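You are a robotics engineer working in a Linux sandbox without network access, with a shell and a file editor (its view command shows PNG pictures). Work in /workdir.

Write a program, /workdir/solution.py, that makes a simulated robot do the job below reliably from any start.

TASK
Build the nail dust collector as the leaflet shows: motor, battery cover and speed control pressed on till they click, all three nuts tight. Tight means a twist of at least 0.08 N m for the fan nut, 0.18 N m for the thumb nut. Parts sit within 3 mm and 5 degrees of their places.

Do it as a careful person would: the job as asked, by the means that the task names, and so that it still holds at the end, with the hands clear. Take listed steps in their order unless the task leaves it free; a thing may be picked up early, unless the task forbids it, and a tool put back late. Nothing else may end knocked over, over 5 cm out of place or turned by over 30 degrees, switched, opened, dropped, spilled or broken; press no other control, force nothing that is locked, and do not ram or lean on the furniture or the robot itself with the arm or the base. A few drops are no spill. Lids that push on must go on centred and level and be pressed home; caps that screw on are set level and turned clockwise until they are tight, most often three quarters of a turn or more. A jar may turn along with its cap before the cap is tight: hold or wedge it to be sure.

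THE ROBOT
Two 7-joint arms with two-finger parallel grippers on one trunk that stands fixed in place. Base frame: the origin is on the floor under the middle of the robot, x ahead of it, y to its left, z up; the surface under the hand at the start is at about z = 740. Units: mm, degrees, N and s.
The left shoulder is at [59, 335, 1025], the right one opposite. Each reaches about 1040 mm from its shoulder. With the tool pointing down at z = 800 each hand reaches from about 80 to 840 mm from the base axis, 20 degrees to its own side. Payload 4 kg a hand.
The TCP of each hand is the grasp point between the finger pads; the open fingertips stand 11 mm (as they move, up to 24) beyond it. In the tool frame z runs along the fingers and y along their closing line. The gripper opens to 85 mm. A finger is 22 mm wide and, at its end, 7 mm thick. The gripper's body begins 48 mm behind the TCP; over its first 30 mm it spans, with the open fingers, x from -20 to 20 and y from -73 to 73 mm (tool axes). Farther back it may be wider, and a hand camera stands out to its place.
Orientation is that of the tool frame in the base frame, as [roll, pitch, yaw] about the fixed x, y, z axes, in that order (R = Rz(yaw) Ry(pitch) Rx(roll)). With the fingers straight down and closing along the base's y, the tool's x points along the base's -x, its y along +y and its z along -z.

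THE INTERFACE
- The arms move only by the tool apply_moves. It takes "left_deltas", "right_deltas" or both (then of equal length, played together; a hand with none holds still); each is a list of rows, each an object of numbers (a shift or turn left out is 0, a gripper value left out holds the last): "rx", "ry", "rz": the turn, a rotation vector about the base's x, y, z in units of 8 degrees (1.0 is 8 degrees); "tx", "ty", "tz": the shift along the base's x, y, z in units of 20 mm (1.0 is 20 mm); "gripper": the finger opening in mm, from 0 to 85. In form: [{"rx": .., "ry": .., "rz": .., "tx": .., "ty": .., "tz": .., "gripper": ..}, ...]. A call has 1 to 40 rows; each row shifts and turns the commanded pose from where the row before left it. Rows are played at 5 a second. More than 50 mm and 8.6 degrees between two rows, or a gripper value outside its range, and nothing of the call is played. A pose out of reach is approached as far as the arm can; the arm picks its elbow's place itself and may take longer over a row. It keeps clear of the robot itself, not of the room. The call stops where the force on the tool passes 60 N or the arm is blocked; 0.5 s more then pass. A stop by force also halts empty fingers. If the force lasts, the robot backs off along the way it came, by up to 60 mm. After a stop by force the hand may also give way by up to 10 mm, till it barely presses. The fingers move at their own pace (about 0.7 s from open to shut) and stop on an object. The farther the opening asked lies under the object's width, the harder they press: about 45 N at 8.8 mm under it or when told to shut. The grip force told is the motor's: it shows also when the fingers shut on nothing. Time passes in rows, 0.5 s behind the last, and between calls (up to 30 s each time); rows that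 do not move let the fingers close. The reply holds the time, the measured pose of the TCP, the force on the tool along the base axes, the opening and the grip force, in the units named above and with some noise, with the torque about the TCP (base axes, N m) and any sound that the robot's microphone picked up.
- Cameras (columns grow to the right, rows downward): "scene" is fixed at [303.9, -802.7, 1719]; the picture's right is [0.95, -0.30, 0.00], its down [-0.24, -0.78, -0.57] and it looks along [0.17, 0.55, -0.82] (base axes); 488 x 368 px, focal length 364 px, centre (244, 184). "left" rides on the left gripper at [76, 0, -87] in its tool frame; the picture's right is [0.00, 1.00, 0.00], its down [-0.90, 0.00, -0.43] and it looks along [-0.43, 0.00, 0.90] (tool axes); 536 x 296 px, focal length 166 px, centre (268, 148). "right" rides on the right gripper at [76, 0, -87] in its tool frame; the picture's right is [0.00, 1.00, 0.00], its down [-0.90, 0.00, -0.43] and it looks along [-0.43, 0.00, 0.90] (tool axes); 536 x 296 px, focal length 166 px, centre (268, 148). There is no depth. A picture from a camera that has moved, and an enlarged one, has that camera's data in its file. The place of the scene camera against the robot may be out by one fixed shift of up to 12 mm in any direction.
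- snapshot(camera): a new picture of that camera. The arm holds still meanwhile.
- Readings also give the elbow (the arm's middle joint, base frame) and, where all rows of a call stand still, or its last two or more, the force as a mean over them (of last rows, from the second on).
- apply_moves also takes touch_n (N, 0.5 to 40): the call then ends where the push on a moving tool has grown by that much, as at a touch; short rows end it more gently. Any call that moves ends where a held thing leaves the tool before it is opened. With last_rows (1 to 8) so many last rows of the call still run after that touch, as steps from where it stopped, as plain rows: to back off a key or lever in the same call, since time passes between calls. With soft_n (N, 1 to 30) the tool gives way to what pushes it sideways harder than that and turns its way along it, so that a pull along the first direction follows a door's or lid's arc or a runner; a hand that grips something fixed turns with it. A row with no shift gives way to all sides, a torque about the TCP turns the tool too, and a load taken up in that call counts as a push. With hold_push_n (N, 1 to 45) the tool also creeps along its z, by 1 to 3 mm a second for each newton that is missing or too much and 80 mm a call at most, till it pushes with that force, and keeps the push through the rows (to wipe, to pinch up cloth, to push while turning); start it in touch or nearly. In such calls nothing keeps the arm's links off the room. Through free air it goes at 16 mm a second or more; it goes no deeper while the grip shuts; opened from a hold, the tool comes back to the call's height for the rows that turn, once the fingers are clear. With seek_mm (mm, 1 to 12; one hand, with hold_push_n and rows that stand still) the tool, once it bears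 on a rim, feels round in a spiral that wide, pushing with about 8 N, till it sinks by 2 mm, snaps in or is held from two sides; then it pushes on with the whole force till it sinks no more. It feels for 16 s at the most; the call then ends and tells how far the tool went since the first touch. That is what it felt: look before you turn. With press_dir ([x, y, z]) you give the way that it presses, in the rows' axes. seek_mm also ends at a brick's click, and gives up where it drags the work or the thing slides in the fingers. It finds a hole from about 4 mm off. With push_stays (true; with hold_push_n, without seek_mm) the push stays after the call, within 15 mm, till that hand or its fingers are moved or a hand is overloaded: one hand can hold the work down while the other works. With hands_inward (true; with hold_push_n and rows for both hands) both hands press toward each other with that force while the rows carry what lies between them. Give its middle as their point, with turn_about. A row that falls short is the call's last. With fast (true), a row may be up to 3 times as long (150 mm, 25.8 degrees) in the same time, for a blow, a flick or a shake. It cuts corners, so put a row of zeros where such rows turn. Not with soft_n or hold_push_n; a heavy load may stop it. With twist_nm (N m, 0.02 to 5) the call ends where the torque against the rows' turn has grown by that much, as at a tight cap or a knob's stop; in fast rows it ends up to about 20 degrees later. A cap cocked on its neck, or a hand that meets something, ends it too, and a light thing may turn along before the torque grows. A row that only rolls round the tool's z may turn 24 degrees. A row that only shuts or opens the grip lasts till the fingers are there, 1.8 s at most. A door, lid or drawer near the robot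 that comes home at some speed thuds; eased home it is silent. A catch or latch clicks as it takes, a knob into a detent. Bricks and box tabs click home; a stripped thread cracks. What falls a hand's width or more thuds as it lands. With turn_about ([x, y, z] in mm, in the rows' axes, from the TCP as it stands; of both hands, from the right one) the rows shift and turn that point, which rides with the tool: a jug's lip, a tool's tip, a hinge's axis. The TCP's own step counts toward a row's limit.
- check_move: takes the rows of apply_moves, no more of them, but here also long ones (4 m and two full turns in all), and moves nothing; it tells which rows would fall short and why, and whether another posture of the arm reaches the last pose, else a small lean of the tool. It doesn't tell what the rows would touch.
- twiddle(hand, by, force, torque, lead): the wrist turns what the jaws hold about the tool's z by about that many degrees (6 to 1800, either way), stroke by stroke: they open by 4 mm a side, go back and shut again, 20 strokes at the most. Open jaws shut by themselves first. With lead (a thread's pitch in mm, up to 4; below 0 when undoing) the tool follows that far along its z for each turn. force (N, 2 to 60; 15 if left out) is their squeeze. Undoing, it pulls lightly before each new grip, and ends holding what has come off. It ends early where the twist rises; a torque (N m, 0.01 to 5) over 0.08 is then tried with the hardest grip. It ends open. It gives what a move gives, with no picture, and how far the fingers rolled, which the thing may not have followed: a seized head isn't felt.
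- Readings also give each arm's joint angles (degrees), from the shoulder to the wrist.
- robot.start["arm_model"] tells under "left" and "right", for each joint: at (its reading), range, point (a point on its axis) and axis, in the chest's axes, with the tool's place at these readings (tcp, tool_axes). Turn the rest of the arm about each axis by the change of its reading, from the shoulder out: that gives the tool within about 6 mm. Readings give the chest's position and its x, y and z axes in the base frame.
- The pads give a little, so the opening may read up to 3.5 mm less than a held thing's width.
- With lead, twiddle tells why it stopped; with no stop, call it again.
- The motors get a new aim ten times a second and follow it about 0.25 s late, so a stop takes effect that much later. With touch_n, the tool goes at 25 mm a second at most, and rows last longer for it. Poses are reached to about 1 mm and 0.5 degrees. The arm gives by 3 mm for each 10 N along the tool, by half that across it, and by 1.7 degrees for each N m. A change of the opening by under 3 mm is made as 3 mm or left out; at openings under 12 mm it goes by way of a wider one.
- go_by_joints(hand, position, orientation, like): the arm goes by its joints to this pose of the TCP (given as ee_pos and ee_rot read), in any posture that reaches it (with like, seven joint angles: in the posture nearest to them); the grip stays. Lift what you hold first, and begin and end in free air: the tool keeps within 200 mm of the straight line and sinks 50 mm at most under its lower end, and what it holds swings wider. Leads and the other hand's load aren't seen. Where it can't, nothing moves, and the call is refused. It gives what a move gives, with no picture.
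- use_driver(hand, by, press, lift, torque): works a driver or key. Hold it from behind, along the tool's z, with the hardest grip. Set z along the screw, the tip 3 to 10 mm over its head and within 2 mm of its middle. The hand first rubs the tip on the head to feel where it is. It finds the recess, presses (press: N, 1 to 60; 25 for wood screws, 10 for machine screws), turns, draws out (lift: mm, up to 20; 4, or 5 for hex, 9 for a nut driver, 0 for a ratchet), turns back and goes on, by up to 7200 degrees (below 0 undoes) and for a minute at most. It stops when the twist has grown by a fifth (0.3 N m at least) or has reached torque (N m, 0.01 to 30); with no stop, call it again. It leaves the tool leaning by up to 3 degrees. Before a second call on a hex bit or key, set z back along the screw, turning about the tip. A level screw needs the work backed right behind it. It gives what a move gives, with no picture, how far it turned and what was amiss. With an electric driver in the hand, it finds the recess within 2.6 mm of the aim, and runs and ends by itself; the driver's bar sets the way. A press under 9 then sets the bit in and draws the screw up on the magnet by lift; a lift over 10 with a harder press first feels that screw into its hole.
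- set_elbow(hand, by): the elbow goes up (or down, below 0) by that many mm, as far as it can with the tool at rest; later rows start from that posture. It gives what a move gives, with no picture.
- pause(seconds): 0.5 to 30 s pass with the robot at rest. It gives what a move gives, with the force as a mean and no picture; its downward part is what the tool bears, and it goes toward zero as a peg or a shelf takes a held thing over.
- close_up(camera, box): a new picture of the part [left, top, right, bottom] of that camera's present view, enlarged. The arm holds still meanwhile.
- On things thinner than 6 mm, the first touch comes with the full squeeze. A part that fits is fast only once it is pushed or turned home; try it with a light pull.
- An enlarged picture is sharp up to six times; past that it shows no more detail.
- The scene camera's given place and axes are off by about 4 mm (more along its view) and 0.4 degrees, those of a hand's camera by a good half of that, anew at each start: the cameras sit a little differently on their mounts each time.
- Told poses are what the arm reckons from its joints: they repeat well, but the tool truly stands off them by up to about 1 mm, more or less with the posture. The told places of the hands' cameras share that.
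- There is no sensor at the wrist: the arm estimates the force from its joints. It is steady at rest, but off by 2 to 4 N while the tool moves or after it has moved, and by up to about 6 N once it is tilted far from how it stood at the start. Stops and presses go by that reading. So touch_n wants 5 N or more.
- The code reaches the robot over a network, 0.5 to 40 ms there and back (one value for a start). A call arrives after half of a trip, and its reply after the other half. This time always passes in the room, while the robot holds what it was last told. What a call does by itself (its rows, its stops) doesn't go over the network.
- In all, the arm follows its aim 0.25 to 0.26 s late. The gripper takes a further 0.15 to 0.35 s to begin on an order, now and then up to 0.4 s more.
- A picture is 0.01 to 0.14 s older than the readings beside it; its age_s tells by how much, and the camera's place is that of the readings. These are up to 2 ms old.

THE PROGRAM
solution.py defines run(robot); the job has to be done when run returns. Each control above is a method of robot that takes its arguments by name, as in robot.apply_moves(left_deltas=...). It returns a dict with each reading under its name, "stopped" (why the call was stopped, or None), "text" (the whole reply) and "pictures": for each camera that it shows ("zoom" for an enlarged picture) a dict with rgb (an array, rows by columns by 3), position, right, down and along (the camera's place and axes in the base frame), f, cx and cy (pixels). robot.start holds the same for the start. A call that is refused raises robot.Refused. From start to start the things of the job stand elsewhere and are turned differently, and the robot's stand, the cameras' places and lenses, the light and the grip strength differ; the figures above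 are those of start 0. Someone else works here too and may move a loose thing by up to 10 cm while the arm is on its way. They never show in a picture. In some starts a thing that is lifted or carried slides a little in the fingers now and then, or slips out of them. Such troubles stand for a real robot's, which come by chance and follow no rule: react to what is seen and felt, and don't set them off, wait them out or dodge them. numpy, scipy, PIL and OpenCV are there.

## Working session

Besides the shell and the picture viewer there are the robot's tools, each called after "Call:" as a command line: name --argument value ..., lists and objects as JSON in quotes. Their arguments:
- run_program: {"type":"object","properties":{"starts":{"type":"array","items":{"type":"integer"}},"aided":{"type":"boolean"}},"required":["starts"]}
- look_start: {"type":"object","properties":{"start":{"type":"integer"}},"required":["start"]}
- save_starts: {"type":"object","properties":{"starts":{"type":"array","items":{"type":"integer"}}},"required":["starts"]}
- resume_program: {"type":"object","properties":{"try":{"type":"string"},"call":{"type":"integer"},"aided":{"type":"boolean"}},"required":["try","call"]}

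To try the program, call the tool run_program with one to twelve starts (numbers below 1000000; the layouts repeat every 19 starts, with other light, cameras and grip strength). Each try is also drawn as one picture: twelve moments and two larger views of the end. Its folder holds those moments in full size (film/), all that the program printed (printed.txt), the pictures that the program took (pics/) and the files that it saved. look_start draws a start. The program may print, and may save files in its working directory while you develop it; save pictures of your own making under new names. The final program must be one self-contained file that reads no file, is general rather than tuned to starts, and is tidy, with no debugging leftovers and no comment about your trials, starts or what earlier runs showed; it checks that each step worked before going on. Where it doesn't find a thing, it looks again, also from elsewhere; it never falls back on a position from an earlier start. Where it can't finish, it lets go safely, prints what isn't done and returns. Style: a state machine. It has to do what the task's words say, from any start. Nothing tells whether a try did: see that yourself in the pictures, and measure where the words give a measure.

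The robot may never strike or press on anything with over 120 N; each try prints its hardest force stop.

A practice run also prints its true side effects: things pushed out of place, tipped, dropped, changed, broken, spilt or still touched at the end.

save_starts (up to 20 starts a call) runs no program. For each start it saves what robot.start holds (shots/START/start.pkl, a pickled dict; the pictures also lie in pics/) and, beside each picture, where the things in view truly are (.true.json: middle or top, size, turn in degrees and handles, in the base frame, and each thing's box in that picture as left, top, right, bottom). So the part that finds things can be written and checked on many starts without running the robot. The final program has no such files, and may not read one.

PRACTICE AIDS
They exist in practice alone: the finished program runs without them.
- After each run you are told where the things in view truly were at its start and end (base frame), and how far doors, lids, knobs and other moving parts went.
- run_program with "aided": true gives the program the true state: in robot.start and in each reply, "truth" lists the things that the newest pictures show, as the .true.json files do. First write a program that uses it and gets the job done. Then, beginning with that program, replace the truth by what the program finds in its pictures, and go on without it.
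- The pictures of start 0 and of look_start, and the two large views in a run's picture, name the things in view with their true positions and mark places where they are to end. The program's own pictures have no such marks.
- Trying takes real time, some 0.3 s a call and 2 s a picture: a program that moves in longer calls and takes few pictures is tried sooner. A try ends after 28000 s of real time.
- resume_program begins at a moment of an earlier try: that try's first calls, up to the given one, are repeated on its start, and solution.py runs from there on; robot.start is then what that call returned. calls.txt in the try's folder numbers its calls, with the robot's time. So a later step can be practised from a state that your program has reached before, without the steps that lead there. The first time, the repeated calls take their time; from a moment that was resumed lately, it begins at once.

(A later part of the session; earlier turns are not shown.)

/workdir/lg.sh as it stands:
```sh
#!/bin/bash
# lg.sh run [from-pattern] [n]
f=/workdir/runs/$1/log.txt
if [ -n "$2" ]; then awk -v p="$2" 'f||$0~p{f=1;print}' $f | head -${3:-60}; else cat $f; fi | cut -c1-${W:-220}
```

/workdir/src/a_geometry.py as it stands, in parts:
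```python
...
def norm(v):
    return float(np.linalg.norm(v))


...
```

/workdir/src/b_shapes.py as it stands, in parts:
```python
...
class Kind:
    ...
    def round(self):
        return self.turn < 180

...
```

Call:
run_program --starts '[1,2,6,7,10,11,4,5]' --aided true

```text
start 1: the program ran to its end; ended at 1739 s after 1121 calls; force stops 0; side effects: none; picture: runs/026_start1/film.png
truly, at the start (base frame, mm): fan wheel middle [425.0, 405.0, 748.0], turned -82.0 degrees; battery middle [719.0, 70.0, 772.0], turned -153.0 degrees; battery middle [711.0, -77.0, 772.0], turned -80.0 degrees; battery middle [792.0, -299.0, 772.0], turned -118.0 degrees; pleated filter middle [503.0, -155.0, 752.0], turned -76.0 degrees; pleated filter middle [438.0, -274.0, 752.0], turned -109.0 degrees; top grille middle [651.0, 314.0, 748.0], turned -175.0 degrees; wrist pad middle [561.0, -433.0, 755.0], turned 177.0 degrees; fan motor middle [550.0, 464.0, 758.0], turned 37.0 degrees; fan nut middle [423.0, 43.0, 746.0], turned 26.0 degrees; battery cover middle [723.0, -283.0, 756.0], turned -31.0 degrees; speed control middle [441.0, 244.0, 748.0], turned 53.0 degrees; thumb nut middle [435.0, 301.0, 746.0], turned 27.0 degrees; thumb nut middle [373.0, -89.0, 746.0], turned -9.0 degrees; collector housing middle [565.0, 49.0, 788.0], turned -90.0 degrees; battery rack middle [655.0, -160.0, 751.0], turned -90.0 degrees
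truly, at the end (base frame, mm): fan wheel middle [590.0, 84.0, 772.0], turned -123.0 degrees; battery middle [613.0, -40.0, 777.0], turned -95.0 degrees; battery middle [589.0, -40.0, 777.0], turned -117.0 degrees; pleated filter middle [590.0, 119.0, 809.0], turned -90.0 degrees; pleated filter middle [589.0, 49.0, 809.0], turned -90.0 degrees; top grille middle [589.0, 83.0, 831.0], turned 90.0 degrees; wrist pad middle [489.0, 84.0, 807.0], turned -90.0 degrees; fan motor middle [589.0, 84.0, 768.0], turned -16.0 degrees; fan nut middle [589.0, 84.0, 787.0], turned 138.0 degrees; battery cover middle [613.0, -40.0, 799.0], turned -90.0 degrees; speed control middle [542.0, -40.0, 790.0], turned -6.0 degrees; thumb nut middle [589.0, 6.0, 832.0], turned 120.0 degrees; thumb nut middle [589.0, 162.0, 832.0], turned -151.0 degrees
grasp: the fan motor was not where it had been seen
the fan motor is in
the fan wheel is in
the fan nut is in
the battery is in
the battery is in
the battery is in
insert: the part met nothing where it should rest
insert: the part met nothing where it should rest
insert: the part met nothing where it should rest
insert: the part met nothing where it should rest
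insert: the part met nothing where it should rest
insert: the part met nothing where it should rest
insert: the part met nothing where it should rest
insert: the part met nothing where it should rest
insert: the part met nothing where it should rest
the battery cover is in
the speed control is in
the filter is in
the filter is in
the grille is in
the thumb nut is in
the thumb nut is in
grasp: the fingers did not close on the part
the wrist pad is in
The dust collector is built.

start 2: the program ran to its end; ended at 624 s after 374 calls; force stops 0; side effects: none; picture: runs/026_start2/film.png
truly, at the start (base frame, mm): fan wheel middle [317.0, 454.0, 748.0], turned 98.0 degrees; battery middle [618.0, 143.0, 772.0], turned 164.0 degrees; battery middle [490.0, -115.0, 772.0], turned -91.0 degrees; battery middle [614.0, -171.0, 772.0], turned 54.0 degrees; pleated filter middle [368.0, -154.0, 752.0], turned -103.0 degrees; pleated filter middle [325.0, -284.0, 752.0], turned -110.0 degrees; top grille middle [585.0, 348.0, 748.0], turned 89.0 degrees; wrist pad middle [550.0, -374.0, 755.0], turned 118.0 degrees; fan motor middle [454.0, 439.0, 758.0], turned 15.0 degrees; fan nut middle [410.0, 208.0, 746.0], turned -77.0 degrees; battery cover middle [430.0, -384.0, 756.0], turned -89.0 degrees; speed control middle [263.0, -38.0, 748.0], turned 142.0 degrees; thumb nut middle [288.0, 124.0, 746.0], turned -83.0 degrees; thumb nut middle [304.0, 37.0, 746.0], turned -141.0 degrees; collector housing middle [465.0, 49.0, 788.0], turned -90.0 degrees; battery rack middle [555.0, -160.0, 751.0], turned -90.0 degrees
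truly, at the end (base frame, mm): fan wheel middle [490.0, 85.0, 772.0], turned 31.0 degrees; battery middle [671.0, 129.0, 749.0], turned -98.0 degrees; battery middle [538.0, -38.0, 777.0], turned -90.0 degrees; battery middle [514.0, -38.0, 777.0], turned 35.0 degrees; pleated filter middle [368.0, -154.0, 752.0], turned -103.0 degrees; pleated filter middle [325.0, -284.0, 752.0], turned -110.0 degrees; top grille middle [585.0, 348.0, 748.0], turned 89.0 degrees; wrist pad middle [550.0, -374.0, 755.0], turned 118.0 degrees; fan motor middle [490.0, 85.0, 768.0], turned -22.0 degrees; fan nut middle [490.0, 85.0, 787.0], turned 142.0 degrees; battery cover middle [430.0, -384.0, 756.0], turned -89.0 degrees; speed control middle [263.0, -38.0, 748.0], turned 142.0 degrees; thumb nut middle [288.0, 124.0, 746.0], turned -83.0 degrees; thumb nut middle [304.0, 37.0, 746.0], turned -141.0 degrees
the fan motor is in
the fan wheel is in
the fan nut is in
the battery is in
carry: the part slipped out of the fingers
the battery is in
plan: there was no room to take the battery
plan: there was no room to take the battery
plan: there was no room to take the battery
plan: there was no room to take the battery
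plan: there was no room to take the battery
plan: there was no room to take the battery
plan: there was no room to take the battery
plan: there was no room to take the battery
Not done: battery, battery cover, speed control, filter, filter, grille, thumb nut, thumb nut, wrist pad (there was no room to take the battery).

start 6: the program ran to its end; ended at 1340 s after 846 calls; force stops 0; side effects: none; picture: runs/026_start6/film.png
truly, at the start (base frame, mm): fan wheel middle [387.0, 280.0, 748.0], turned -136.0 degrees; battery middle [615.0, -491.0, 772.0], turned 0.0 degrees; battery middle [432.0, -164.0, 772.0], turned 101.0 degrees; battery middle [694.0, -124.0, 772.0], turned -7.0 degrees; pleated filter middle [538.0, -293.0, 752.0], turned -86.0 degrees; pleated filter middle [360.0, -333.0, 752.0], turned 176.0 degrees; top grille middle [604.0, 158.0, 748.0], turned -163.0 degrees; wrist pad middle [428.0, -498.0, 755.0], turned 38.0 degrees; fan motor middle [435.0, 108.0, 758.0], turned -139.0 degrees; fan nut middle [360.0, 27.0, 746.0], turned -4.0 degrees; battery cover middle [739.0, -561.0, 756.0], turned -136.0 degrees; speed control middle [367.0, 149.0, 748.0], turned 50.0 degrees; thumb nut middle [391.0, -102.0, 746.0], turned -158.0 degrees; thumb nut middle [433.0, -352.0, 746.0], turned -40.0 degrees; collector housing middle [565.0, -101.0, 788.0], turned -90.0 degrees; battery rack middle [655.0, -310.0, 751.0], turned -90.0 degrees
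truly, at the end (base frame, mm): fan wheel middle [589.0, -66.0, 772.0], turned 40.0 degrees; battery middle [638.0, -190.0, 777.0], turned 31.0 degrees; battery middle [614.0, -189.0, 777.0], turned 73.0 degrees; battery middle [590.0, -189.0, 777.0], turned -6.0 degrees; pleated filter middle [590.0, -32.0, 808.0], turned -90.0 degrees; pleated filter middle [590.0, -100.0, 809.0], turned -90.0 degrees; top grille middle [590.0, -66.0, 831.0], turned 90.0 degrees; wrist pad middle [489.0, -66.0, 807.0], turned 90.0 degrees; fan motor middle [590.0, -66.0, 768.0], turned -3.0 degrees; fan nut middle [590.0, -66.0, 787.0], turned 130.0 degrees; battery cover middle [614.0, -190.0, 799.0], turned -89.0 degrees; speed control middle [543.0, -190.0, 790.0], turned -9.0 degrees; thumb nut middle [590.0, 12.0, 832.0], turned -17.0 degrees; thumb nut middle [590.0, -144.0, 832.0], turned 113.0 degrees
the fan motor is in
the fan wheel is in
the fan nut is in
the battery is in
the battery is in
the battery is in
grasp: the battery cover was not where it had been seen
the battery cover has slid in the fingers
the battery cover is in
the speed control is in
the filter has slid in the fingers
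the filter is in
grasp: the part slipped out of the fingers
the filter is in
the grille is in
the thumb nut is in
the thumb nut is in
carry: the part slipped out of the fingers
the wrist pad is in
The dust collector is built.

start 7: the program ran to its end; ended at 1316 s after 822 calls; force stops 0; side effects: none; picture: runs/026_start7/film.png
truly, at the start (base frame, mm): fan wheel middle [457.0, 352.0, 748.0], turned 109.0 degrees; battery middle [703.0, -149.0, 772.0], turned -11.0 degrees; battery middle [756.0, -105.0, 772.0], turned 128.0 degrees; battery middle [579.0, -367.0, 772.0], turned -47.0 degrees; pleated filter middle [490.0, -181.0, 752.0], turned -94.0 degrees; pleated filter middle [465.0, -300.0, 752.0], turned -84.0 degrees; top grille middle [654.0, 312.0, 748.0], turned 0.0 degrees; wrist pad middle [807.0, -372.0, 755.0], turned 27.0 degrees; fan motor middle [450.0, 223.0, 758.0], turned 46.0 degrees; fan nut middle [407.0, 124.0, 746.0], turned -34.0 degrees; battery cover middle [598.0, -293.0, 756.0], turned -178.0 degrees; speed control middle [392.0, -91.0, 748.0], turned -140.0 degrees; thumb nut middle [390.0, 59.0, 746.0], turned -113.0 degrees; thumb nut middle [450.0, -375.0, 746.0], turned 52.0 degrees; collector housing middle [565.0, -1.0, 788.0], turned -90.0 degrees; battery rack middle [655.0, -210.0, 751.0], turned -90.0 degrees
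truly, at the end (base frame, mm): fan wheel middle [590.0, 34.0, 772.0], turned 76.0 degrees; battery middle [638.0, -90.0, 777.0], turned 5.0 degrees; battery middle [591.0, -90.0, 777.0], turned 114.0 degrees; battery middle [614.0, -90.0, 777.0], turned -47.0 degrees; pleated filter middle [590.0, 69.0, 809.0], turned -90.0 degrees; pleated filter middle [590.0, 0.0, 809.0], turned 90.0 degrees; top grille middle [590.0, 33.0, 831.0], turned -91.0 degrees; wrist pad middle [489.0, 34.0, 807.0], turned 90.0 degrees; fan motor middle [591.0, 34.0, 768.0], turned -6.0 degrees; fan nut middle [591.0, 34.0, 787.0], turned 115.0 degrees; battery cover middle [614.0, -90.0, 799.0], turned 90.0 degrees; speed control middle [543.0, -90.0, 790.0], turned -170.0 degrees; thumb nut middle [590.0, 112.0, 832.0], turned 36.0 degrees; thumb nut middle [590.0, -44.0, 832.0], turned -151.0 degrees
the fan motor is in
the fan wheel is in
the fan nut is in
the battery is in
the battery is in
the battery is in
insert: the part met nothing where it should rest
the battery cover is in
the speed control is in
the filter is in
the filter is in
the grille is in
the thumb nut is in
the thumb nut is in
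the wrist pad is in
The dust collector is built.

start 10: the program ran to its end; ended at 1239 s after 759 calls; force stops 0; side effects: none; picture: runs/026_start10/film.png
truly, at the start (base frame, mm): fan wheel middle [359.0, 191.0, 748.0], turned -157.0 degrees; battery middle [679.0, -313.0, 772.0], turned 179.0 degrees; battery middle [443.0, -527.0, 772.0], turned -154.0 degrees; battery middle [684.0, -189.0, 772.0], turned -107.0 degrees; pleated filter middle [476.0, -351.0, 752.0], turned -98.0 degrees; pleated filter middle [392.0, -452.0, 752.0], turned 96.0 degrees; top grille middle [578.0, 126.0, 748.0], turned -54.0 degrees; wrist pad middle [552.0, -549.0, 755.0], turned -99.0 degrees; fan motor middle [336.0, -28.0, 758.0], turned -132.0 degrees; fan nut middle [352.0, -122.0, 746.0], turned -51.0 degrees; battery cover middle [641.0, -555.0, 756.0], turned -170.0 degrees; speed control middle [325.0, -184.0, 748.0], turned -155.0 degrees; thumb nut middle [411.0, 16.0, 746.0], turned -145.0 degrees; thumb nut middle [322.0, -306.0, 746.0], turned 111.0 degrees; collector housing middle [515.0, -151.0, 788.0], turned -90.0 degrees; battery rack middle [605.0, -360.0, 751.0], turned -90.0 degrees
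truly, at the end (base frame, mm): fan wheel middle [540.0, -115.0, 772.0], turned -30.0 degrees; battery middle [564.0, -239.0, 777.0], turned 179.0 degrees; battery middle [588.0, -239.0, 777.0], turned -106.0 degrees; pleated filter middle [540.0, -81.0, 809.0], turned -90.0 degrees; pleated filter middle [540.0, -150.0, 809.0], turned -90.0 degrees; top grille middle [540.0, -116.0, 831.0], turned -90.0 degrees; wrist pad middle [439.0, -115.0, 807.0], turned 90.0 degrees; fan motor middle [540.0, -116.0, 768.0], turned 55.0 degrees; fan nut middle [540.0, -116.0, 787.0], turned -103.0 degrees; battery cover middle [564.0, -240.0, 799.0], turned -90.0 degrees; speed control middle [493.0, -240.0, 790.0], turned 176.0 degrees; thumb nut middle [540.0, -38.0, 832.0], turned -80.0 degrees; thumb nut middle [540.0, -194.0, 832.0], turned -106.0 degrees; battery rack middle [605.0, -360.0, 751.0], turned -90.0 degrees
the fan motor is in
the fan wheel is in
the fan nut is in
the battery is in
the battery is in
the battery is in
grasp: the battery cover was not where it had been seen
the battery cover is in
the speed control is in
the filter is in
the filter is in
the grille is in
the thumb nut is in
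the thumb nut is in
the wrist pad is in
The dust collector is built.

start 11: the program ran to its end; ended at 1192 s after 819 calls; force stops 0; side effects: none; picture: runs/026_start11/film.png
truly, at the start (base frame, mm): fan wheel middle [433.0, 377.0, 748.0], turned -6.0 degrees; battery middle [361.0, -156.0, 772.0], turned 139.0 degrees; battery middle [589.0, -340.0, 772.0], turned 47.0 degrees; battery middle [709.0, -218.0, 772.0], turned 20.0 degrees; pleated filter middle [528.0, -202.0, 752.0], turned -83.0 degrees; pleated filter middle [486.0, -319.0, 752.0], turned -73.0 degrees; top grille middle [629.0, 248.0, 748.0], turned -31.0 degrees; wrist pad middle [508.0, -489.0, 755.0], turned 131.0 degrees; fan motor middle [417.0, 160.0, 758.0], turned -18.0 degrees; fan nut middle [380.0, 223.0, 746.0], turned 145.0 degrees; battery cover middle [690.0, -364.0, 756.0], turned 43.0 degrees; speed control middle [408.0, -57.0, 748.0], turned 0.0 degrees; thumb nut middle [401.0, 54.0, 746.0], turned -131.0 degrees; thumb nut middle [350.0, 163.0, 746.0], turned -31.0 degrees; collector housing middle [565.0, -1.0, 788.0], turned -90.0 degrees
truly, at the end (base frame, mm): fan wheel middle [590.0, 34.0, 773.0], turned -143.0 degrees; battery middle [637.0, -89.0, 777.0], turned 170.0 degrees; battery middle [613.0, -90.0, 777.0], turned 47.0 degrees; battery middle [590.0, -90.0, 777.0], turned 8.0 degrees; pleated filter middle [478.0, -243.0, 752.0], turned -158.0 degrees; pleated filter middle [589.0, 69.0, 809.0], turned 90.0 degrees; top grille middle [629.0, 248.0, 748.0], turned -31.0 degrees; wrist pad middle [508.0, -489.0, 755.0], turned 131.0 degrees; fan motor middle [589.0, 34.0, 768.0], turned -86.0 degrees; fan nut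 middle [589.0, 34.0, 787.0], turned -101.0 degrees; battery cover middle [614.0, -90.0, 799.0], turned 90.0 degrees; speed control middle [543.0, -90.0, 790.0], turned -45.0 degrees; thumb nut middle [401.0, 54.0, 746.0], turned -131.0 degrees; thumb nut middle [350.0, 163.0, 746.0], turned -31.0 degrees
the fan motor is in
the fan wheel is in
the fan nut is in
the battery is in
the battery is in
the battery is in
the battery cover is in
the speed control is in
the filter is in
carry: the part slipped out of the fingers
grasp: the hand met something on its way down
grasp: the hand met something on its way down
grasp: the hand met something on its way down
grasp: the hand met something on its way down
grasp: the hand met something on its way down
grasp: the hand met something on its way down
grasp: the hand met something on its way down
Not done: filter, grille, thumb nut, thumb nut, wrist pad (the hand met something on its way down).

start 4: the program ran to its end; ended at 1699 s after 1055 calls; force stops 0; side effects: none; picture: runs/026_start4/film.png
truly, at the start (base frame, mm): fan wheel middle [457.0, 165.0, 748.0], turned 153.0 degrees; battery middle [680.0, -474.0, 772.0], turned 121.0 degrees; battery middle [479.0, -270.0, 772.0], turned -107.0 degrees; battery middle [741.0, -112.0, 772.0], turned -154.0 degrees; pleated filter middle [596.0, -451.0, 752.0], turned 172.0 degrees; pleated filter middle [460.0, -484.0, 752.0], turned 179.0 degrees; top grille middle [664.0, 182.0, 748.0], turned 4.0 degrees; wrist pad middle [602.0, -623.0, 755.0], turned 66.0 degrees; fan motor middle [771.0, -52.0, 758.0], turned -109.0 degrees; fan nut middle [468.0, -70.0, 746.0], turned 109.0 degrees; battery cover middle [764.0, -503.0, 756.0],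 turned 89.0 degrees; speed control middle [424.0, -273.0, 748.0], turned -47.0 degrees; thumb nut middle [631.0, -345.0, 746.0], turned -101.0 degrees; thumb nut middle [418.0, -82.0, 746.0], turned -175.0 degrees; collector housing middle [615.0, -151.0, 788.0], turned -90.0 degrees; battery rack middle [705.0, -360.0, 751.0], turned -90.0 degrees
truly, at the end (base frame, mm): fan wheel middle [640.0, -117.0, 772.0], turned 128.0 degrees; battery middle [687.0, -240.0, 777.0], turned 151.0 degrees; battery middle [664.0, -241.0, 777.0], turned -121.0 degrees; battery middle [639.0, -240.0, 777.0], turned -153.0 degrees; pleated filter middle [640.0, -81.0, 809.0], turned -90.0 degrees; pleated filter middle [640.0, -152.0, 809.0], turned -90.0 degrees; top grille middle [641.0, -117.0, 831.0], turned 90.0 degrees; wrist pad middle [605.0, -624.0, 755.0], turned 64.0 degrees; fan nut middle [640.0, -117.0, 787.0], turned -89.0 degrees; battery cover middle [664.0, -241.0, 799.0], turned 90.0 degrees; speed control middle [593.0, -240.0, 790.0], turned -63.0 degrees; thumb nut middle [640.0, -39.0, 832.0], turned 41.0 degrees; thumb nut middle [640.0, -195.0, 832.0], turned -61.0 degrees
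carry: the part slipped out of the fingers
the fan motor is in
the fan wheel is in
the fan nut is in
the battery is in
the battery is in
the battery is in
insert: the part met nothing where it should rest
insert: the part met nothing where it should rest
the battery cover is in
the speed control is in
the filter is in
the filter has slid in the fingers
the filter has slid in the fingers
the filter is in
the grille is in
the thumb nut is in
the thumb nut is in
grasp: the fingers did not close on the part
grasp: the fingers did not close on the part
grasp: the fingers did not close on the part
grasp: the fingers did not close on the part
grasp: the fingers did not close on the part
grasp: the fingers did not close on the part
grasp: the fingers did not close on the part
grasp: the fingers did not close on the part
Not done: wrist pad (the fingers did not close on the part).

start 5: the program ran to its end; ended at 1640 s after 1009 calls; force stops 0; side effects: none; picture: runs/026_start5/film.png
truly, at the start (base frame, mm): fan wheel middle [502.0, 266.0, 748.0], turned -104.0 degrees; battery middle [899.0, -394.0, 772.0], turned 5.0 degrees; battery middle [422.0, -340.0, 772.0], turned -178.0 degrees; battery middle [754.0, -142.0, 772.0], turned 30.0 degrees; pleated filter middle [536.0, -355.0, 752.0], turned -98.0 degrees; pleated filter middle [555.0, -461.0, 752.0], turned -88.0 degrees; top grille middle [688.0, 143.0, 748.0], turned -111.0 degrees; wrist pad middle [563.0, -541.0, 755.0], turned 2.0 degrees; fan motor middle [768.0, -81.0, 758.0], turned 59.0 degrees; fan nut middle [478.0, -122.0, 746.0], turned 3.0 degrees; battery cover middle [608.0, -625.0, 756.0], turned 88.0 degrees; speed control middle [465.0, -188.0, 748.0], turned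 -24.0 degrees; thumb nut middle [430.0, 40.0, 746.0], turned -64.0 degrees; thumb nut middle [427.0, -401.0, 746.0], turned -140.0 degrees; collector housing middle [615.0, -151.0, 788.0], turned -90.0 degrees
truly, at the end (base frame, mm): fan wheel middle [639.0, -117.0, 772.0], turned 108.0 degrees; battery middle [686.0, -240.0, 777.0], turned -163.0 degrees; pleated filter middle [639.0, -151.0, 809.0], turned -90.0 degrees; pleated filter middle [638.0, -82.0, 809.0], turned 89.0 degrees; top grille middle [640.0, -117.0, 831.0], turned -90.0 degrees; wrist pad middle [538.0, -116.0, 807.0], turned 89.0 degrees; fan nut middle [639.0, -116.0, 787.0], turned 26.0 degrees; battery cover middle [662.0, -240.0, 799.0], turned 90.0 degrees; speed control middle [591.0, -240.0, 790.0], turned -38.0 degrees; thumb nut middle [639.0, -38.0, 832.0], turned 41.0 degrees; thumb nut middle [639.0, -194.0, 832.0], turned 19.0 degrees
the fan motor is in
the fan wheel is in
the fan nut is in
the battery is in
the battery is in
the battery is in
insert: the part met nothing where it should rest
insert: the part met nothing where it should rest
insert: the part met nothing where it should rest
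insert: the part met nothing where it should rest
the battery cover is in
the speed control is in
the filter is in
the filter is in
the grille is in
the thumb nut is in
the thumb nut is in
the wrist pad is in
The dust collector is built.
```

```bash
cd /workdir
cp -r src v/src_v3; W=190 ./lg.sh 026_start1 "== INSERT 6" 14; echo; W=190 ./lg.sh 026_start6 "== INSERT 6" 60 | sed -n '/== INSERT/,/== CHECK/p' | tail -24; echo; grep -h "g3[02] " runs/026_start*/log.txt | tail -16 | cut -c1-160
```

```text
 653.4 == INSERT 6 battery cover
 656.1    #388 r apply 10r d(-0.5 -0.3 -48.0 rz-0) {'touch_n': 10} -> [612.3 -40.3 861.3] yaw 0.0 ln 0.2 F [-0.8  0.1  0.6] Mz 0.01 w 34.5/30   
 657.2    #389 r apply 3r d(0.0 0.0 0.0 rz0)  -> [612.4 -40.2 861.8] yaw 0.0 ln 0.2 F [-0.9  0.1  0.5] Mz 0.01 w 34.5/30   
 657.2   FIT inhand battery cover v72 sup 0.77 seen 0.41 d [-0.11, -0.01, 0.0] [0.0, 0.2, -0.0] at [612.7 -40.4 824.6] yaw 0.0 | truth-fit [0.4, 0.3, -0.1] tilt 0 yaw -90.0 z [824.0, 858.0]
 657.2   FIT inhand battery cover v72 sup 0.77 seen 0.41 d [-0.14, -0.01, -0.01] [0.0, 0.3, -0.0] at [612.7 -40.4 824.6] yaw 0.0 | truth-fit [0.4, 0.3, -0.1] tilt 0 yaw -90.0 z [824.0, 858.0
 657.2   SLIDE battery cover False [-0.11, -0.01, 0.0] [0.0, 0.2, -0.0]
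 658.6    #391 r apply 2r d(0.0 -0.1 -6.0 rz0) {'touch_n': 10} -> [611.9 -40.6 855.1] yaw 0.0 ln 0.2 F [-0.1 -0.1  0.8] Mz 0.25 w 34.5/30   
 659.4    #392 r apply 1r d(0.3 0.1 -4.0 rz0) {'touch_n': 10} -> [612.  -40.5 851.6] yaw 0.0 ln 0.2 F [ 0.1 -0.6  1.1] Mz 0.09 w 34.5/30   
 662.7    #393 r apply 14r d(0.0 0.0 -33.5 rz0) {'touch_n': 7} -> [612.6 -40.2 820.5] yaw 0.0 ln 0.1 F [-1.  -0.9  4. ] Mz 0.12 w 34.5/30   
 662.7 !! TROUBLE Trouble the part met nothing where it should rest
 662.7 == RECOVER 6 battery cover
 665.1    #394 r apply 9r d(0.0 0.0 45.0 rz0) {'touch_n': 10} -> [612.1 -40.4 863.2] yaw 0.0 ln 0.2 F [ 2.9  0.3 -0.7] Mz -0.18 w 34.5/30   
 665.1 == CARRY 6 battery cover
 666.4    #395 r apply 2r d(0.0 0.0 46.5 rz0)  -> [611.9 -40.2 909. ] yaw 0.0 ln 0.2 F [ 1.4 -0.8  0.5] Mz 0.01 w 34.5/30   

 637.6    #384 r apply 2r d(0.0 0.0 0.0 rz0) g24  -> [ 719.7 -477.4  777.2] yaw 0.1 ln 0.2 F [ 0.1 -0.9  2. ] Mz -0.08 w 34.4/37   
 638.7    #385 r apply 3r d(0.0 0.0 0.0 rz0)  -> [ 719.8 -477.4  777.2] yaw 0.1 ln 0.2 F [ 0.2 -0.9  2. ] Mz -0.07 w 34.4/38   
 638.7   FIT inhand battery cover v72 sup 0.86 seen 0.42 d [-0.15, -0.11, 0.0] [0.0, 0.3, -0.0] at [ 719.5 -477.4  740. ] yaw 0.1 | truth-fit [-0.4, 0.3, 0.5] tilt 0 yaw -90.0 z [740.0, 773.
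 639.9    #387 r apply 3r d(0.0 0.0 24.5 rz0)  -> [ 719.3 -477.4  801.7] yaw 0.1 ln 0.2 F [1.6 0.1 1.2] Mz -0.26 w 34.4/38   
 639.9 == CARRY 6 battery cover
 641.4    #388 r apply 5r d(0.0 0.0 106.9 rz0)  -> [ 719.3 -477.1  908.8] yaw 0.1 ln 0.3 F [0.7 0.  0.1] Mz -0.29 w 34.4/38   
 643.6    #389 r go_by   -> [ 614.5 -189.2  909.4] yaw 0.2 ln 0.1 F [0.2 0.2 2. ] Mz -0.17 w 34.4/37 q[ 14  42   0  70   0  68 -14]  
 644.8    #390 r apply 3r d(0.0 0.0 0.0 rz0)  -> [ 614.7 -189.7  909.1] yaw 0.1 ln 0.2 F [0.2 0.1 1.9] Mz -0.17 w 34.4/38   
 644.8   FIT  housing v73 sup 0.94 seen 0.47 d [-0.22, 0.13, 0.0] [0.0, 0.0, -0.0] at [589.4 -65.8 740. ] yaw 0.3 | truth-fit [0.4, -0.1, -0.3] tilt 0 yaw -90.0 z [740.0, 837.0]
 644.8 == INSERT 6 battery cover
 647.4    #392 r apply 10r d(-0.3 0.1 -48.0 rz-0) {'touch_n': 10} -> [ 614.6 -190.   860.9] yaw 0.1 ln 0.2 F [ 1.  -0.2  1.1] Mz -0.05 w 34.4/38   
 648.5    #393 r apply 3r d(0.0 0.0 0.0 rz0)  -> [ 614.7 -189.9  861.4] yaw 0.1 ln 0.2 F [ 1.  -0.2  1.1] Mz -0.04 w 34.4/38   
 648.5   FIT inhand battery cover v74 sup 0.84 seen 0.42 d [0.1, 0.03, -0.19] [-0.0, 0.2, 0.0] at [ 614.6 -189.9  824.4] yaw 0.1 | truth-fit [-0.5, -0.1, 0.1] tilt 0 yaw -90.0 z [824.0, 857.
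 648.5   FIT inhand battery cover v74 sup 0.84 seen 0.42 d [0.14, 0.03, -0.29] [0.0, 0.2, -0.0] at [ 614.7 -189.9  824.5] yaw 0.1 | truth-fit [-0.6, -0.1, 0.0] tilt 0 yaw -90.0 z [824.0, 857
 648.5   SLIDE battery cover False [0.1, 0.03, -0.19] [-0.0, 0.2, 0.0]
 649.8    #395 r apply 2r d(-0.2 0.1 -6.0 rz0) {'touch_n': 10} -> [ 613.9 -190.3  854.9] yaw 0.1 ln 0.2 F [ 0.8 -0.1  1.7] Mz 0.05 w 34.4/37   
 650.5    #396 r apply 1r d(0.3 0.3 -4.0 rz0) {'touch_n': 10} -> [ 614.3 -188.8  851. ] yaw 0.1 ln 0.2 F [ 1.6 -0.1  1. ] Mz -0.02 w 34.4/38   
 653.8    #397 r apply 14r d(0.0 0.0 -33.5 rz0) {'touch_n': 7} -> [ 615.  -188.9  825.3] yaw 0.1 ln 0.2 F [ 0.5 -0.2  3.5] Mz -0.17 w 34.4/37  STOP:stopped in row 14 (right hand): the force 
 653.8 == RELEASE 6 battery cover
 654.5    #398 r apply 1r d(0.0 0.0 0.0 rz0)  -> [ 615.1 -188.9  825.3] yaw 0.1 ln 0.2 F [ 0.7 -0.2  3.2] Mz -0.17 w 34.4/38   
 655.8    #399 r apply 2r d(0.0 0.0 0.0 rz0) g40  -> [ 615.1 -188.9  825.3] yaw 0.1 ln 0.2 F [ 0.8 -0.2  3.1] Mz -0.17 w 40.5/0   
 656.9    #400 r apply 3r d(0.0 0.0 27.0 rz0)  -> [ 614.5 -189.1  852.4] yaw 0.1 ln 0.1 F [-0.1 -0.5  0.1] Mz -0.29 w 40.5/0   
 656.9 == TAMP 6 battery cover
 658.5    #401 r apply 2r d(0.0 0.0 0.0 rz0) g0  -> [ 614.6 -189.1  852.5] yaw 0.1 ln 0.1 F [-0.1 -0.5  0.2] Mz -0.30 w 0.0/30   

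1053.5    #656 r apply 2r d(0.0 0.0 0.0 rz0) g30  -> [ 591.2 -240.1  810.4] yaw -0.3 ln 0.2 F [ 0.3 -0.5 -2. ] Mz 0.22 w 30.4/0   
1610.0    #984 r apply 2r d(0.0 0.0 0.0 rz0) g32  -> [ 562.4 -541.4  785.4] yaw 2.1 ln 0.2 F [ 0.8  0.5 -2.9] Mz 0.02 w 39.5/40   
 455.8    #239 r apply 10r d(0.0 0.0 -46.8 rz0) g30 {'touch_n': 10} -> [ 614.4 -491.6  849.5] yaw -15.6 ln 0.2 F [-0.4 -0.4  1.3] Mz -0.21 w 29.5/0   
 495.4    #271 r apply 10r d(0.0 0.0 -46.8 rz0) g30 {'touch_n': 10} -> [ 432.  -163.5  849.5] yaw 29.3 ln 0.2 F [ 1.1 -0.6  1.5] Mz -0.06 w 30.4/0   
 534.4    #303 r apply 10r d(0.0 0.0 -46.8 rz0) g30 {'touch_n': 10} -> [ 692.3 -123.7  850. ] yaw -0.6 ln 0.2 F [ 0.4 -0.7  1.9] Mz -0.14 w 30.4/0   
 705.0    #436 r apply 2r d(0.0 0.0 0.0 rz0) g30  -> [ 543.1 -189.4  810.2] yaw 0.5 ln 0.1 F [1.1 1.4 1.3] Mz -0.08 w 30.4/0   
1281.2    #798 r apply 2r d(0.0 0.0 0.0 rz0) g32  -> [ 428.6 -498.1  785.2] yaw 38.4 ln 0.1 F [-0.9  0.7 -0.7] Mz -0.13 w 40.0/41   
1310.5    #821 r apply 2r d(0.0 0.0 0.0 rz0) g32  -> [ 509.3 -316.1  785.5] yaw 55.6 ln 0.2 F [-0.3  1.9  1.4] Mz -0.10 w 39.6/40   
 444.6    #239 r apply 10r d(0.0 0.0 -46.8 rz0) g30 {'touch_n': 10} -> [ 701.1 -150.1  849.6] yaw 14.4 ln 0.0 F [ 0.4 -0.2  0.8] Mz 0.11 w 29.6/0   
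 485.2    #271 r apply 10r d(0.0 0.0 -46.8 rz0) g30 {'touch_n': 10} -> [ 578.7 -367.5  849.9] yaw -0.3 ln 0.1 F [-0.6  0.7  0.4] Mz 0.22 w 30.4/0   
 528.4    #300 r apply 10r d(0.0 0.0 -45.5 rz0) g30 {'touch_n': 10} -> [ 754.5 -105.3  850.9] yaw 14.5 ln 8.1 F [0.6 0.1 1.3] Mz 0.12 w 30.4/0   
 552.0    #320 r apply 2r d(0.0 0.0 0.0 rz0) g30  -> [724.8 -76.7 810.9] yaw 15.0 ln 8.0 F [ 0.8  0.6 -0.2] Mz 0.18 w 30.4/0   
 565.0    #329 r apply 10r d(0.0 0.0 -46.8 rz0) g30 {'touch_n': 10} -> [726.6 -76.5 849.5] yaw 15.0 ln 0.2 F [0.5 1.2 0. ] Mz 0.25 w 30.4/0   
 732.0    #452 r apply 2r d(0.0 0.0 0.0 rz0) g30  -> [543.5 -89.9 810.3] yaw -0.1 ln 0.2 F [-0.9 -0.5 -0.9] Mz -0.04 w 30.4/0   
1242.6    #766 r apply 2r d(0.0 0.0 0.0 rz0) g32  -> [ 805.3 -374.3  782.6] yaw 26.7 ln 8.3 F [ 0.3  0.  -0.1] Mz 0.09 w 41.3/35   
1283.6    #796 r apply 2r d(0.0 0.0 0.0 rz0) g32  -> [ 502.7 -351.5  785.5] yaw 0.2 ln 0.1 F [ 1.2  1.  -1.2] Mz 0.30 w 40.2/2  STOP:stopped in row 2 (right han
```

```bash
cd /workdir && grep -h "SLIDE\|Slipped" -B1 runs/026_start{2,4,6,11}/log.txt | grep -A1 -B1 "True\|Slipped" | grep -v "^--\|RECOVER" | cut -c1-250; grep -h SLIDE runs/026_start*/log.txt | grep False | python3 -c "
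import sys,re,collections,numpy as np
D=collections.defaultdict(list)
for l in sys.stdin:
    m=re.search(r'SLIDE (.*) False (\[.*\]) (\[.*\])',l); D[m.group(1)].append((np.linalg.norm(eval(m.group(2))),np.linalg.norm(eval(m.group(3)))))
for k,v in D.items():
    v=np.array(v); print(k,len(v),np.sort(v[:,0])[-4:].round(1),np.sort(v[:,1])[-4:].round(1))
"
```

```text
 492.2    #281 l apply 5r d(0.0 0.0 111.8 rz0)  -> [617.6 143.6 902.5] yaw -15.6 ln 0.2 F [ 0.2 -1.1  1. ] Mz 0.03 w 8.8/0  STOP:stopped in row 4 (left hand): the held thing left the tool; the comman 
 492.2 !! TROUBLE Slipped the part slipped out of the fingers
 143.3    #61 l go_by   -> [550.9  41.3 893.5] yaw -16.1 ln 27.3 F [ 0.5 -0.3 -0.9] Mz 0.02 w 26.4/0 q[ 20  59  -2  44 -16  98  -8] STOP:stopped (left hand): the held thing left the tool; the commanded pose  heard: thud 
 143.3 !! TROUBLE Slipped the part slipped out of the fingers
 640.1   FIT inhand battery cover v72 sup 0.84 seen 0.43 d [0.26, -0.05, 3.64] [0.0, -0.2, -0.0] at [453.1  74.1 758.8] yaw 60.0 | truth-fit [-0.1, 0.0, -0.3] tilt 0 yaw 150.0 z [758.0, 792.0]
 640.1   SLIDE battery cover True [0.52, -0.05, 3.06] [-0.0, 0.1, -0.0]
 863.8   FIT inhand filter v107 sup 0.85 seen 0.51 d [0.31, -0.09, 3.56] [-0.0, -0.1, 0.0] at [ 639.5 -151.2  833.8] yaw 89.7 | truth-fit [0.5, 1.2, -0.1] tilt 0 yaw -90.0 z [834.0, 859.0]
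 863.8   SLIDE filter True [0.44, -0.14, 3.18] [0.0, -0.2, 0.0]
 917.8   FIT inhand filter v115 sup 0.85 seen 0.51 d [0.44, -0.09, 3.43] [0.0, -0.5, -0.0] at [ 640.1 -151.3  834. ] yaw 89.6 | truth-fit [-0.0, 0.3, -0.3] tilt 0 yaw -90.0 z [834.0, 859.0]
 917.8   SLIDE filter True [0.53, -0.13, 3.08] [0.0, -0.3, 0.0]
 606.5   FIT inhand battery cover v67 sup 0.80 seen 0.43 d [0.15, -0.01, 3.76] [-0.0, -0.2, -0.0] at [ 614.8 -189.1  820.3] yaw 0.1 | truth-fit [-0.9, 0.2, -0.8] tilt 0 yaw -90.0 z [820.0, 853.0]
 606.5   SLIDE battery cover True [0.42, -0.04, 3.12] [-0.0, 0.3, -0.0]
 751.0   FIT inhand filter v89 sup 0.90 seen 0.51 d [0.06, -0.06, 6.86] [-0.0, 0.4, 0.0] at [590.  -31.2 831. ] yaw -89.7 | truth-fit [0.0, 0.2, -0.3] tilt 0 yaw -90.0 z [830.0, 856.0]
 751.0   SLIDE filter True [0.06, -0.06, 6.86] [-0.0, 0.4, 0.0]
 833.8    #532 r apply 2r d(0.0 0.0 16.9 rz0)  -> [ 359.5 -333.2  795.4] yaw -3.8 ln 0.3 F [-0.5 -0.3 -1.6] Mz -0.42 w 0.0/15   
 833.8 !! TROUBLE Slipped the part slipped out of the fingers
1286.9    #803 r go_by   -> [ 512.9 -302.6  918.7] yaw 64.1 ln 0.2 F [0.6 2.1 0.8] Mz -0.06 w 32.1/0 q[ 3 27 -1 96  1 57 60] STOP:stopped (right hand): the held thing left the tool; the commanded pose heard: thud 
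1286.9 !! TROUBLE Slipped the part slipped out of the fingers
 805.4    #491 r go_by   -> [578.2 -83.5 913.5] yaw 93.0 ln 0.4 F [-1.1  1.6 -1.1] Mz 0.03 w 0.0/30 q[25 42 -1 69  0 69 68] STOP:stopped (right hand): the held thing left the tool; the commanded pose 
 805.4 !! TROUBLE Slipped the part slipped out of the fingers
fan motor 17 [0.4 0.6 0.7 1.3] [0.5 0.5 0.7 1. ]
fan wheel 9 [0.2 0.2 0.3 1.9] [0.2 0.2 0.3 0.3]
fan nut 8 [0.3 0.4 0.5 0.5] [0.4 0.6 0.7 0.8]
battery 27 [0.2 0.3 0.3 0.4] [0.2 0.2 0.4 1.1]
battery cover 40 [0.3 0.4 0.7 0.8] [0.5 0.5 0.6 0.6]
speed control 7 [0.5 0.5 0.5 0.6] [0.1 0.1 0.2 0.4]
filter 16 [0.3 0.3 0.5 0.5] [0.2 0.3 0.3 0.3]
grille 8 [0.1 0.2 0.2 0.2] [0.1 0.1 0.2 0.2]
thumb nut 12 [0.7 0.7 0.7 0.8] [0.6 0.7 0.7 0.8]
wrist pad 6 [0.2 0.2 0.2 0.7] [0.1 0.1 0.2 1.5]
```

```bash
cd /workdir && sed -n '/Slipped/,$p' runs/026_start2/log.txt | grep -v "   #\|==" | head -14 | cut -c1-200; sed -n '/Slipped/,$p' runs/026_start11/log.txt | grep -v "   #\|==" | head -9 | cut -c1-220;  sed -n '/Slipped/,$p' runs/026_start4/log.txt | grep -v "   #\|==" | head -5 | cut -c1-220
```

```text
 492.2 !! TROUBLE Slipped the part slipped out of the fingers
 495.0   REVIEW  ['v48'] LACK battery cpu 0.8
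 495.0   DISCOVER 0.55 ['v48'] NEW battery(702,125,t90|e1 t90) cpu 0.2
 500.0   MOVE right battery final from [ 612.6 -172.1  740. ] lean 0 > 0 w 18 cpu 0.3
 506.3   FIT  housing v49 sup 0.87 seen 0.78 d [1.19, 0.04, 0.0] [0.0, 0.0, -0.1] at [490.3  85.5 740. ] yaw 0.2 | truth-fit [-0.4, -0.4, -0.2] tilt 0 yaw -90.0 z [740.0, 837.0]
 509.8   REVIEW  ['v50'] cpu 0.9
 514.4   FIT  battery v51 sup 0.79 seen 0.91 d [2.57, 0.52, 0.0] [0.0, 0.0, -0.0] at [ 615.2 -171.6  740. ] yaw -0.5 | truth-fit [-1.2, 0.6, 0.0] tilt 0 yaw 54.0 z [740.0, 805.0]
 519.7   FIT inhand battery v52 sup 0.78 seen 0.67 d [-0.03, -0.05, -0.06] [-0.0, 0.0, 0.0] at [ 615.2 -171.5  740.1] yaw -0.4 | truth-fit [-1.2, 0.6, 0.9] tilt 0 yaw 54.0 z [740.0, 805.0]
 525.6   FIT  housing v53 sup 0.89 seen 0.75 d [0.28, -0.06, 0.0] [0.0, 0.0, 0.0] at [490.6  85.5 740. ] yaw 0.2 | truth-fit [-0.7, -0.4, -0.2] tilt 0 yaw -90.0 z [740.0, 837.0]
 530.4   FIT inhand battery v54 sup 0.84 seen 0.67 d [-0.06, -0.07, 0.0] [0.0, 0.1, -0.0] at [514.5 -37.8 801.7] yaw -14.6 | truth-fit [-0.5, -0.1, 0.3] tilt 0 yaw 39.0 z [802.0, 867.0]
 530.4   FIT inhand battery v54 sup 0.82 seen 0.67 d [-0.38, -0.08, 0.32] [0.0, 0.2, -0.0] at [514.4 -37.8 801.3] yaw -14.6 | truth-fit [-0.3, -0.1, 0.7] tilt 0 yaw 39.0 z [802.0, 867.0]
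 530.4   SLIDE battery False [-0.06, -0.07, 0.0] [0.0, 0.1, -0.0]
 542.6   FIT  housing v55 sup 0.87 seen 0.66 d [-0.02, -0.36, 0.0] [0.0, 0.0, 0.0] at [490.6  85.1 740. ] yaw 0.2 | truth-fit [-0.7, -0.0, -0.2] tilt 0 yaw -90.0 z [740.0, 837.0]
 542.6   FIT  battery v56 sup 0.90 seen 0.50 d [-0.06, 0.38, 0.0] [0.0, 0.0, -0.0] at [515.1 -38.4 745. ] yaw -14.8 | truth-fit [-1.1, 0.4, 0.0] tilt 0 yaw 35.0 z [745.0, 810.0]
 805.4 !! TROUBLE Slipped the part slipped out of the fingers
 812.3   REVIEW  ['v91'] LACK filter cpu 0.8
 812.3   DISCOVER 0.55 ['v91'] NEW filter(476,-244,t0|e4 t177) cpu 0.2
 812.3   MOVE right filter final from [ 475.9 -243.6  740. ] lean 0 > 0 w 6 cpu 0.0
 819.9   FIT  housing v92 sup 0.87 seen 0.65 d [0.13, 0.12, 0.0] [0.0, 0.0, -0.0] at [589.7  34.8 740. ] yaw 0.0 | truth-fit [0.3, -0.7, -0.3] tilt 0 yaw -90.0 z [740.0, 837.0]
 824.4   REVIEW  ['v93'] cpu 0.3
 829.9   FIT  filter v94 sup 0.72 seen 0.72 d [1.68, 4.14, 0.0] [0.0, 0.0, -0.3] at [ 475.9 -239.1  740. ] yaw 21.9 | truth-fit [4.1, -2.9, 0.8] tilt 180 yaw -158.0 z [740.0, 765.0]
 832.7 !! TROUBLE Trouble the hand met something on its way down
 838.4   REVIEW  ['v95'] LACK filter cpu 0.7
 143.3 !! TROUBLE Slipped the part slipped out of the fingers
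 147.4   REVIEW  ['v13'] LACK fan motor cpu 1.5
 147.4   DISCOVER 0.55 ['v13'] NEW fan motor(593,9,t0|e1 t0) cpu 1.1
 155.9   MOVE right fan motor final from [593.1   8.8 740. ] lean 0 > 0 w 36 cpu 0.5
 162.6   REVIEW  ['v14'] cpu 2.1
```

```bash
cd /workdir && sed -n '/Slipped/,$p' runs/026_start2/log.txt | grep -v "   #\|==" | sed -n 15,22p | cut -c1-200; python3 sh.py 3 1 026_start2:48r,57r,58r 026_start11:91r,94r,93r
```

```text
 552.5   MOVE left battery to [424.3 272.7 740. ] from [701.8 124.8 749. ] lean 0 > 90 w 18 cpu 4.7
 561.4   REVIEW  ['v57'] cpu 0.2
 567.1   FIT  battery v58 sup 0.79 seen 0.92 d [-0.0, -0.1, -0.27] [0.2, -0.0, 0.0] at [702.1 124.8 749. ] yaw 178.6 | truth-fit [0.6, -0.3, -0.0] tilt 90 yaw -98.0 z [738.0, 760.0]
 567.1 !! TROUBLE Trouble there was no room to take the battery
 582.6   REVIEW  ['v59'] LACK battery cpu 0.6
 582.6   DISCOVER 0.55 ['v59'] NEW battery(639,133,t90|e1 t90) cpu 0.2
 582.6 !! TROUBLE Trouble there was no room to take the battery
 588.7   REVIEW  ['v60'] LACK battery cpu 0.7
```

View /workdir/v/a.png

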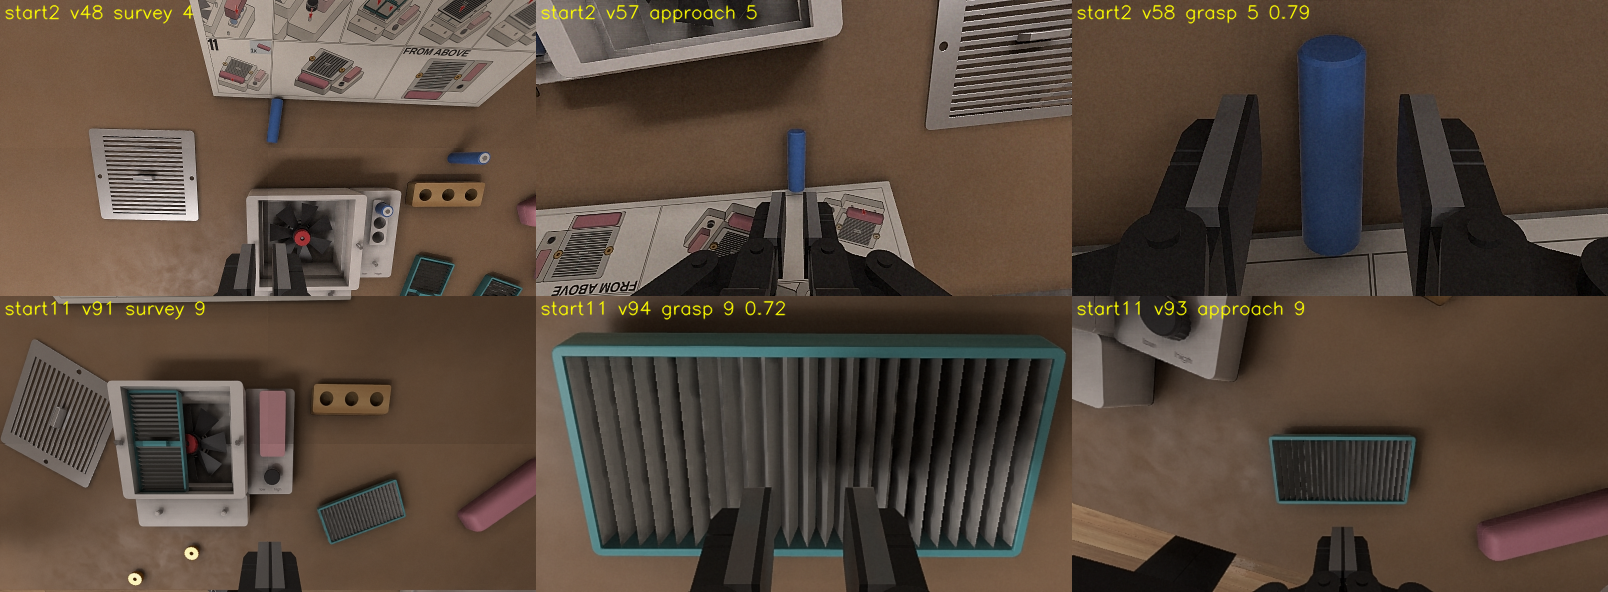

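```bash
cd /workdir
grep -h "g32  " runs/026_start4/log.txt | head -3 | cut -c1-150; sed -n '/== TAMP 6/,/== CHECK/p' runs/026_start1/log.txt | cut -c1-250 | sed 's/.press_dir[^}]*//' ; for s in 1 4 5 7; do sed -n '/== SCREW 11/,/== RELEASE/p' runs/026_start$s/log.txt | grep twist | sed -E "s/.*rz(-?[0-9]+)\).*twist_nm': ([0-9.]+).*-> \[(.*)\] yaw *([-0-9.]+).*F \[(.*)\] Mz ([-0-9.]+) w ([0-9./]+)(.{0,22}).*/\2 z[\3] y\4 F[\5] \6 \7\8/" | tail -4; echo; done
```

```text
1448.2    #911 r apply 2r d(0.0 0.0 0.0 rz0) g32  -> [ 601.8 -624.3  789. ] yaw -114.5 ln 0.3 F [ 1.3 -1.   6.3] Mz -0.15 w 32.8/1   
1481.2    #930 r apply 2r d(0.0 0.0 0.0 rz0) g32  -> [ 602.  -623.7  788.9] yaw -114.9 ln 0.5 F [0.9 0.2 6.3] Mz -0.22 w 32.8/1   
1514.8    #949 r apply 2r d(0.0 0.0 0.0 rz0) g32  -> [ 601.9 -624.4  790.4] yaw -115.0 ln 0.4 F [ 0.4 -0.7  6.2] Mz -0.15 w 30.0/3   
1114.0 == TAMP 6 battery cover
1115.6    #730 r apply 2r d(0.0 0.0 0.0 rz0) g0  -> [612.5 -40.6 852.7] yaw 0.2 ln 0.1 F [ 1.1  0.9 -2.1] Mz -0.18 w 0.0/24   
1117.7    #731 r apply 8r d(0.0 0.0 -19.5 rz0) {'touch_n': 6} -> [612.7 -40.2 840. ] yaw 0.2 ln 0.1 F [1.1 0.6 0.6] Mz 0.10 w 0.0/24  STOP:stopped in row 8 (right hand): the force on the tool changed by as muc 
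1119.6    #732 r apply 7r d(0.0 0.0 0.0 rz0) {'hold_push_n': 20, } -> [612.4 -40.9 838.4] yaw 0.2 ln 0.9 F [ 4.6  0.7 19.8] Mz 0.06 w 0.0/24   heard: snap 
1121.6    #733 r apply 7r d(0.0 0.0 0.0 rz0) {'hold_push_n': 3, } -> [612.4 -40.8 838.7] yaw 0.2 ln 0.1 F [3.3 1.  3.1] Mz 0.09 w 0.0/24   
1123.5    #734 r apply 7r d(0.0 0.0 0.0 rz0) {'hold_push_n': 15, } -> [612.2 -40.9 838.5] yaw 0.2 ln 0.6 F [ 2.8  0.2 14.5] Mz 0.10 w 0.0/24   
1125.5    #735 r apply 7r d(0.0 0.0 0.0 rz0) {'hold_push_n': 3, } -> [611.9 -40.7 838.7] yaw 0.2 ln 0.1 F [ 2.9 -0.7  2.8] Mz 0.05 w 0.0/24   
1126.6    #736 r apply 3r d(0.0 0.0 26.5 rz0)  -> [611.  -40.7 864.1] yaw 0.2 ln 0.1 F [ 2.5 -1.3 -0.2] Mz -0.22 w 0.0/24   
1128.4    #737 r apply 2r d(0.0 0.0 0.0 rz0) g60  -> [611.2 -40.7 864.3] yaw 0.2 ln 0.1 F [ 2.3 -1.4 -0.2] Mz -0.25 w 60.0/0   
1128.4 == CHECK 6 battery cover
0.28 z[589.  162.1 850.6] y33.6 F[ 1.1 -0.6 -1.1] -0.16 25.5/32  STOP:stopped in row 
0.28 z[589.2 162.4 852.2] y-161.7 F[ 0.8 -2.5  2.7] 0.15 25.5/33   
0.28 z[589.2 161.9 852.9] y108.0 F[ 0.4 -0.7 -0.6] 0.01 24.0/33  STOP:stopped in row 
0.28 z[589.4 161.9 852.5] y116.2 F[ 0.6 -2.  -0.6] -0.01 26.0/32  STOP:stopped in row 

0.45 z[639.8 -39.2 850.1] y-117.4 F[2.3 0.3 4.9] -0.07 24.0/33   
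0.28 z[640.1 -38.8 850.4] y-117.4 F[1.8 1.9 3.7] -0.18 26.0/40   
0.28 z[639.4 -38.8 850.1] y12.2 F[1.7 0.1 1.6] -0.14 25.2/38  STOP:stopped in row 
0.28 z[640.  -38.7 851.3] y152.8 F[1.3 0.4 2.8] -0.27 24.0/34  STOP:stopped in row 

0.45 z[639.1 -38.3 851.3] y-117.2 F[1.  1.3 1.8] 0.23 24.4/35   
0.28 z[638.8 -39.3 849.8] y-117.4 F[ 1.4 -0.5  0.8] 0.19 24.7/36   
0.28 z[639.9 -37.9 850.4] y3.8 F[ 0.6 -0.2  1.3] -0.05 26.0/42  STOP:stopped in row 
0.28 z[639.3 -38.  851.7] y153.8 F[ 2.6  0.8 -1.4] -0.19 23.9/36  STOP:stopped in row 

0.28 z[590.4 111.4 850.3] y-166.4 F[2.6 0.7 4.3] 0.19 25.7/33   
0.28 z[589.9 111.7 850. ] y33.6 F[ 1.7 -0.9  0.5] 0.15 25.4/31  STOP:stopped in row 
0.28 z[589.7 111.1 852.2] y50.0 F[ 1.6 -0.7  0.1] 0.09 25.4/32  STOP:stopped in row 
0.28 z[590.2 112.1 851.4] y103.3 F[ 0.1 -0.9  0.3] -0.05 24.2/28  STOP:stopped in row 
```

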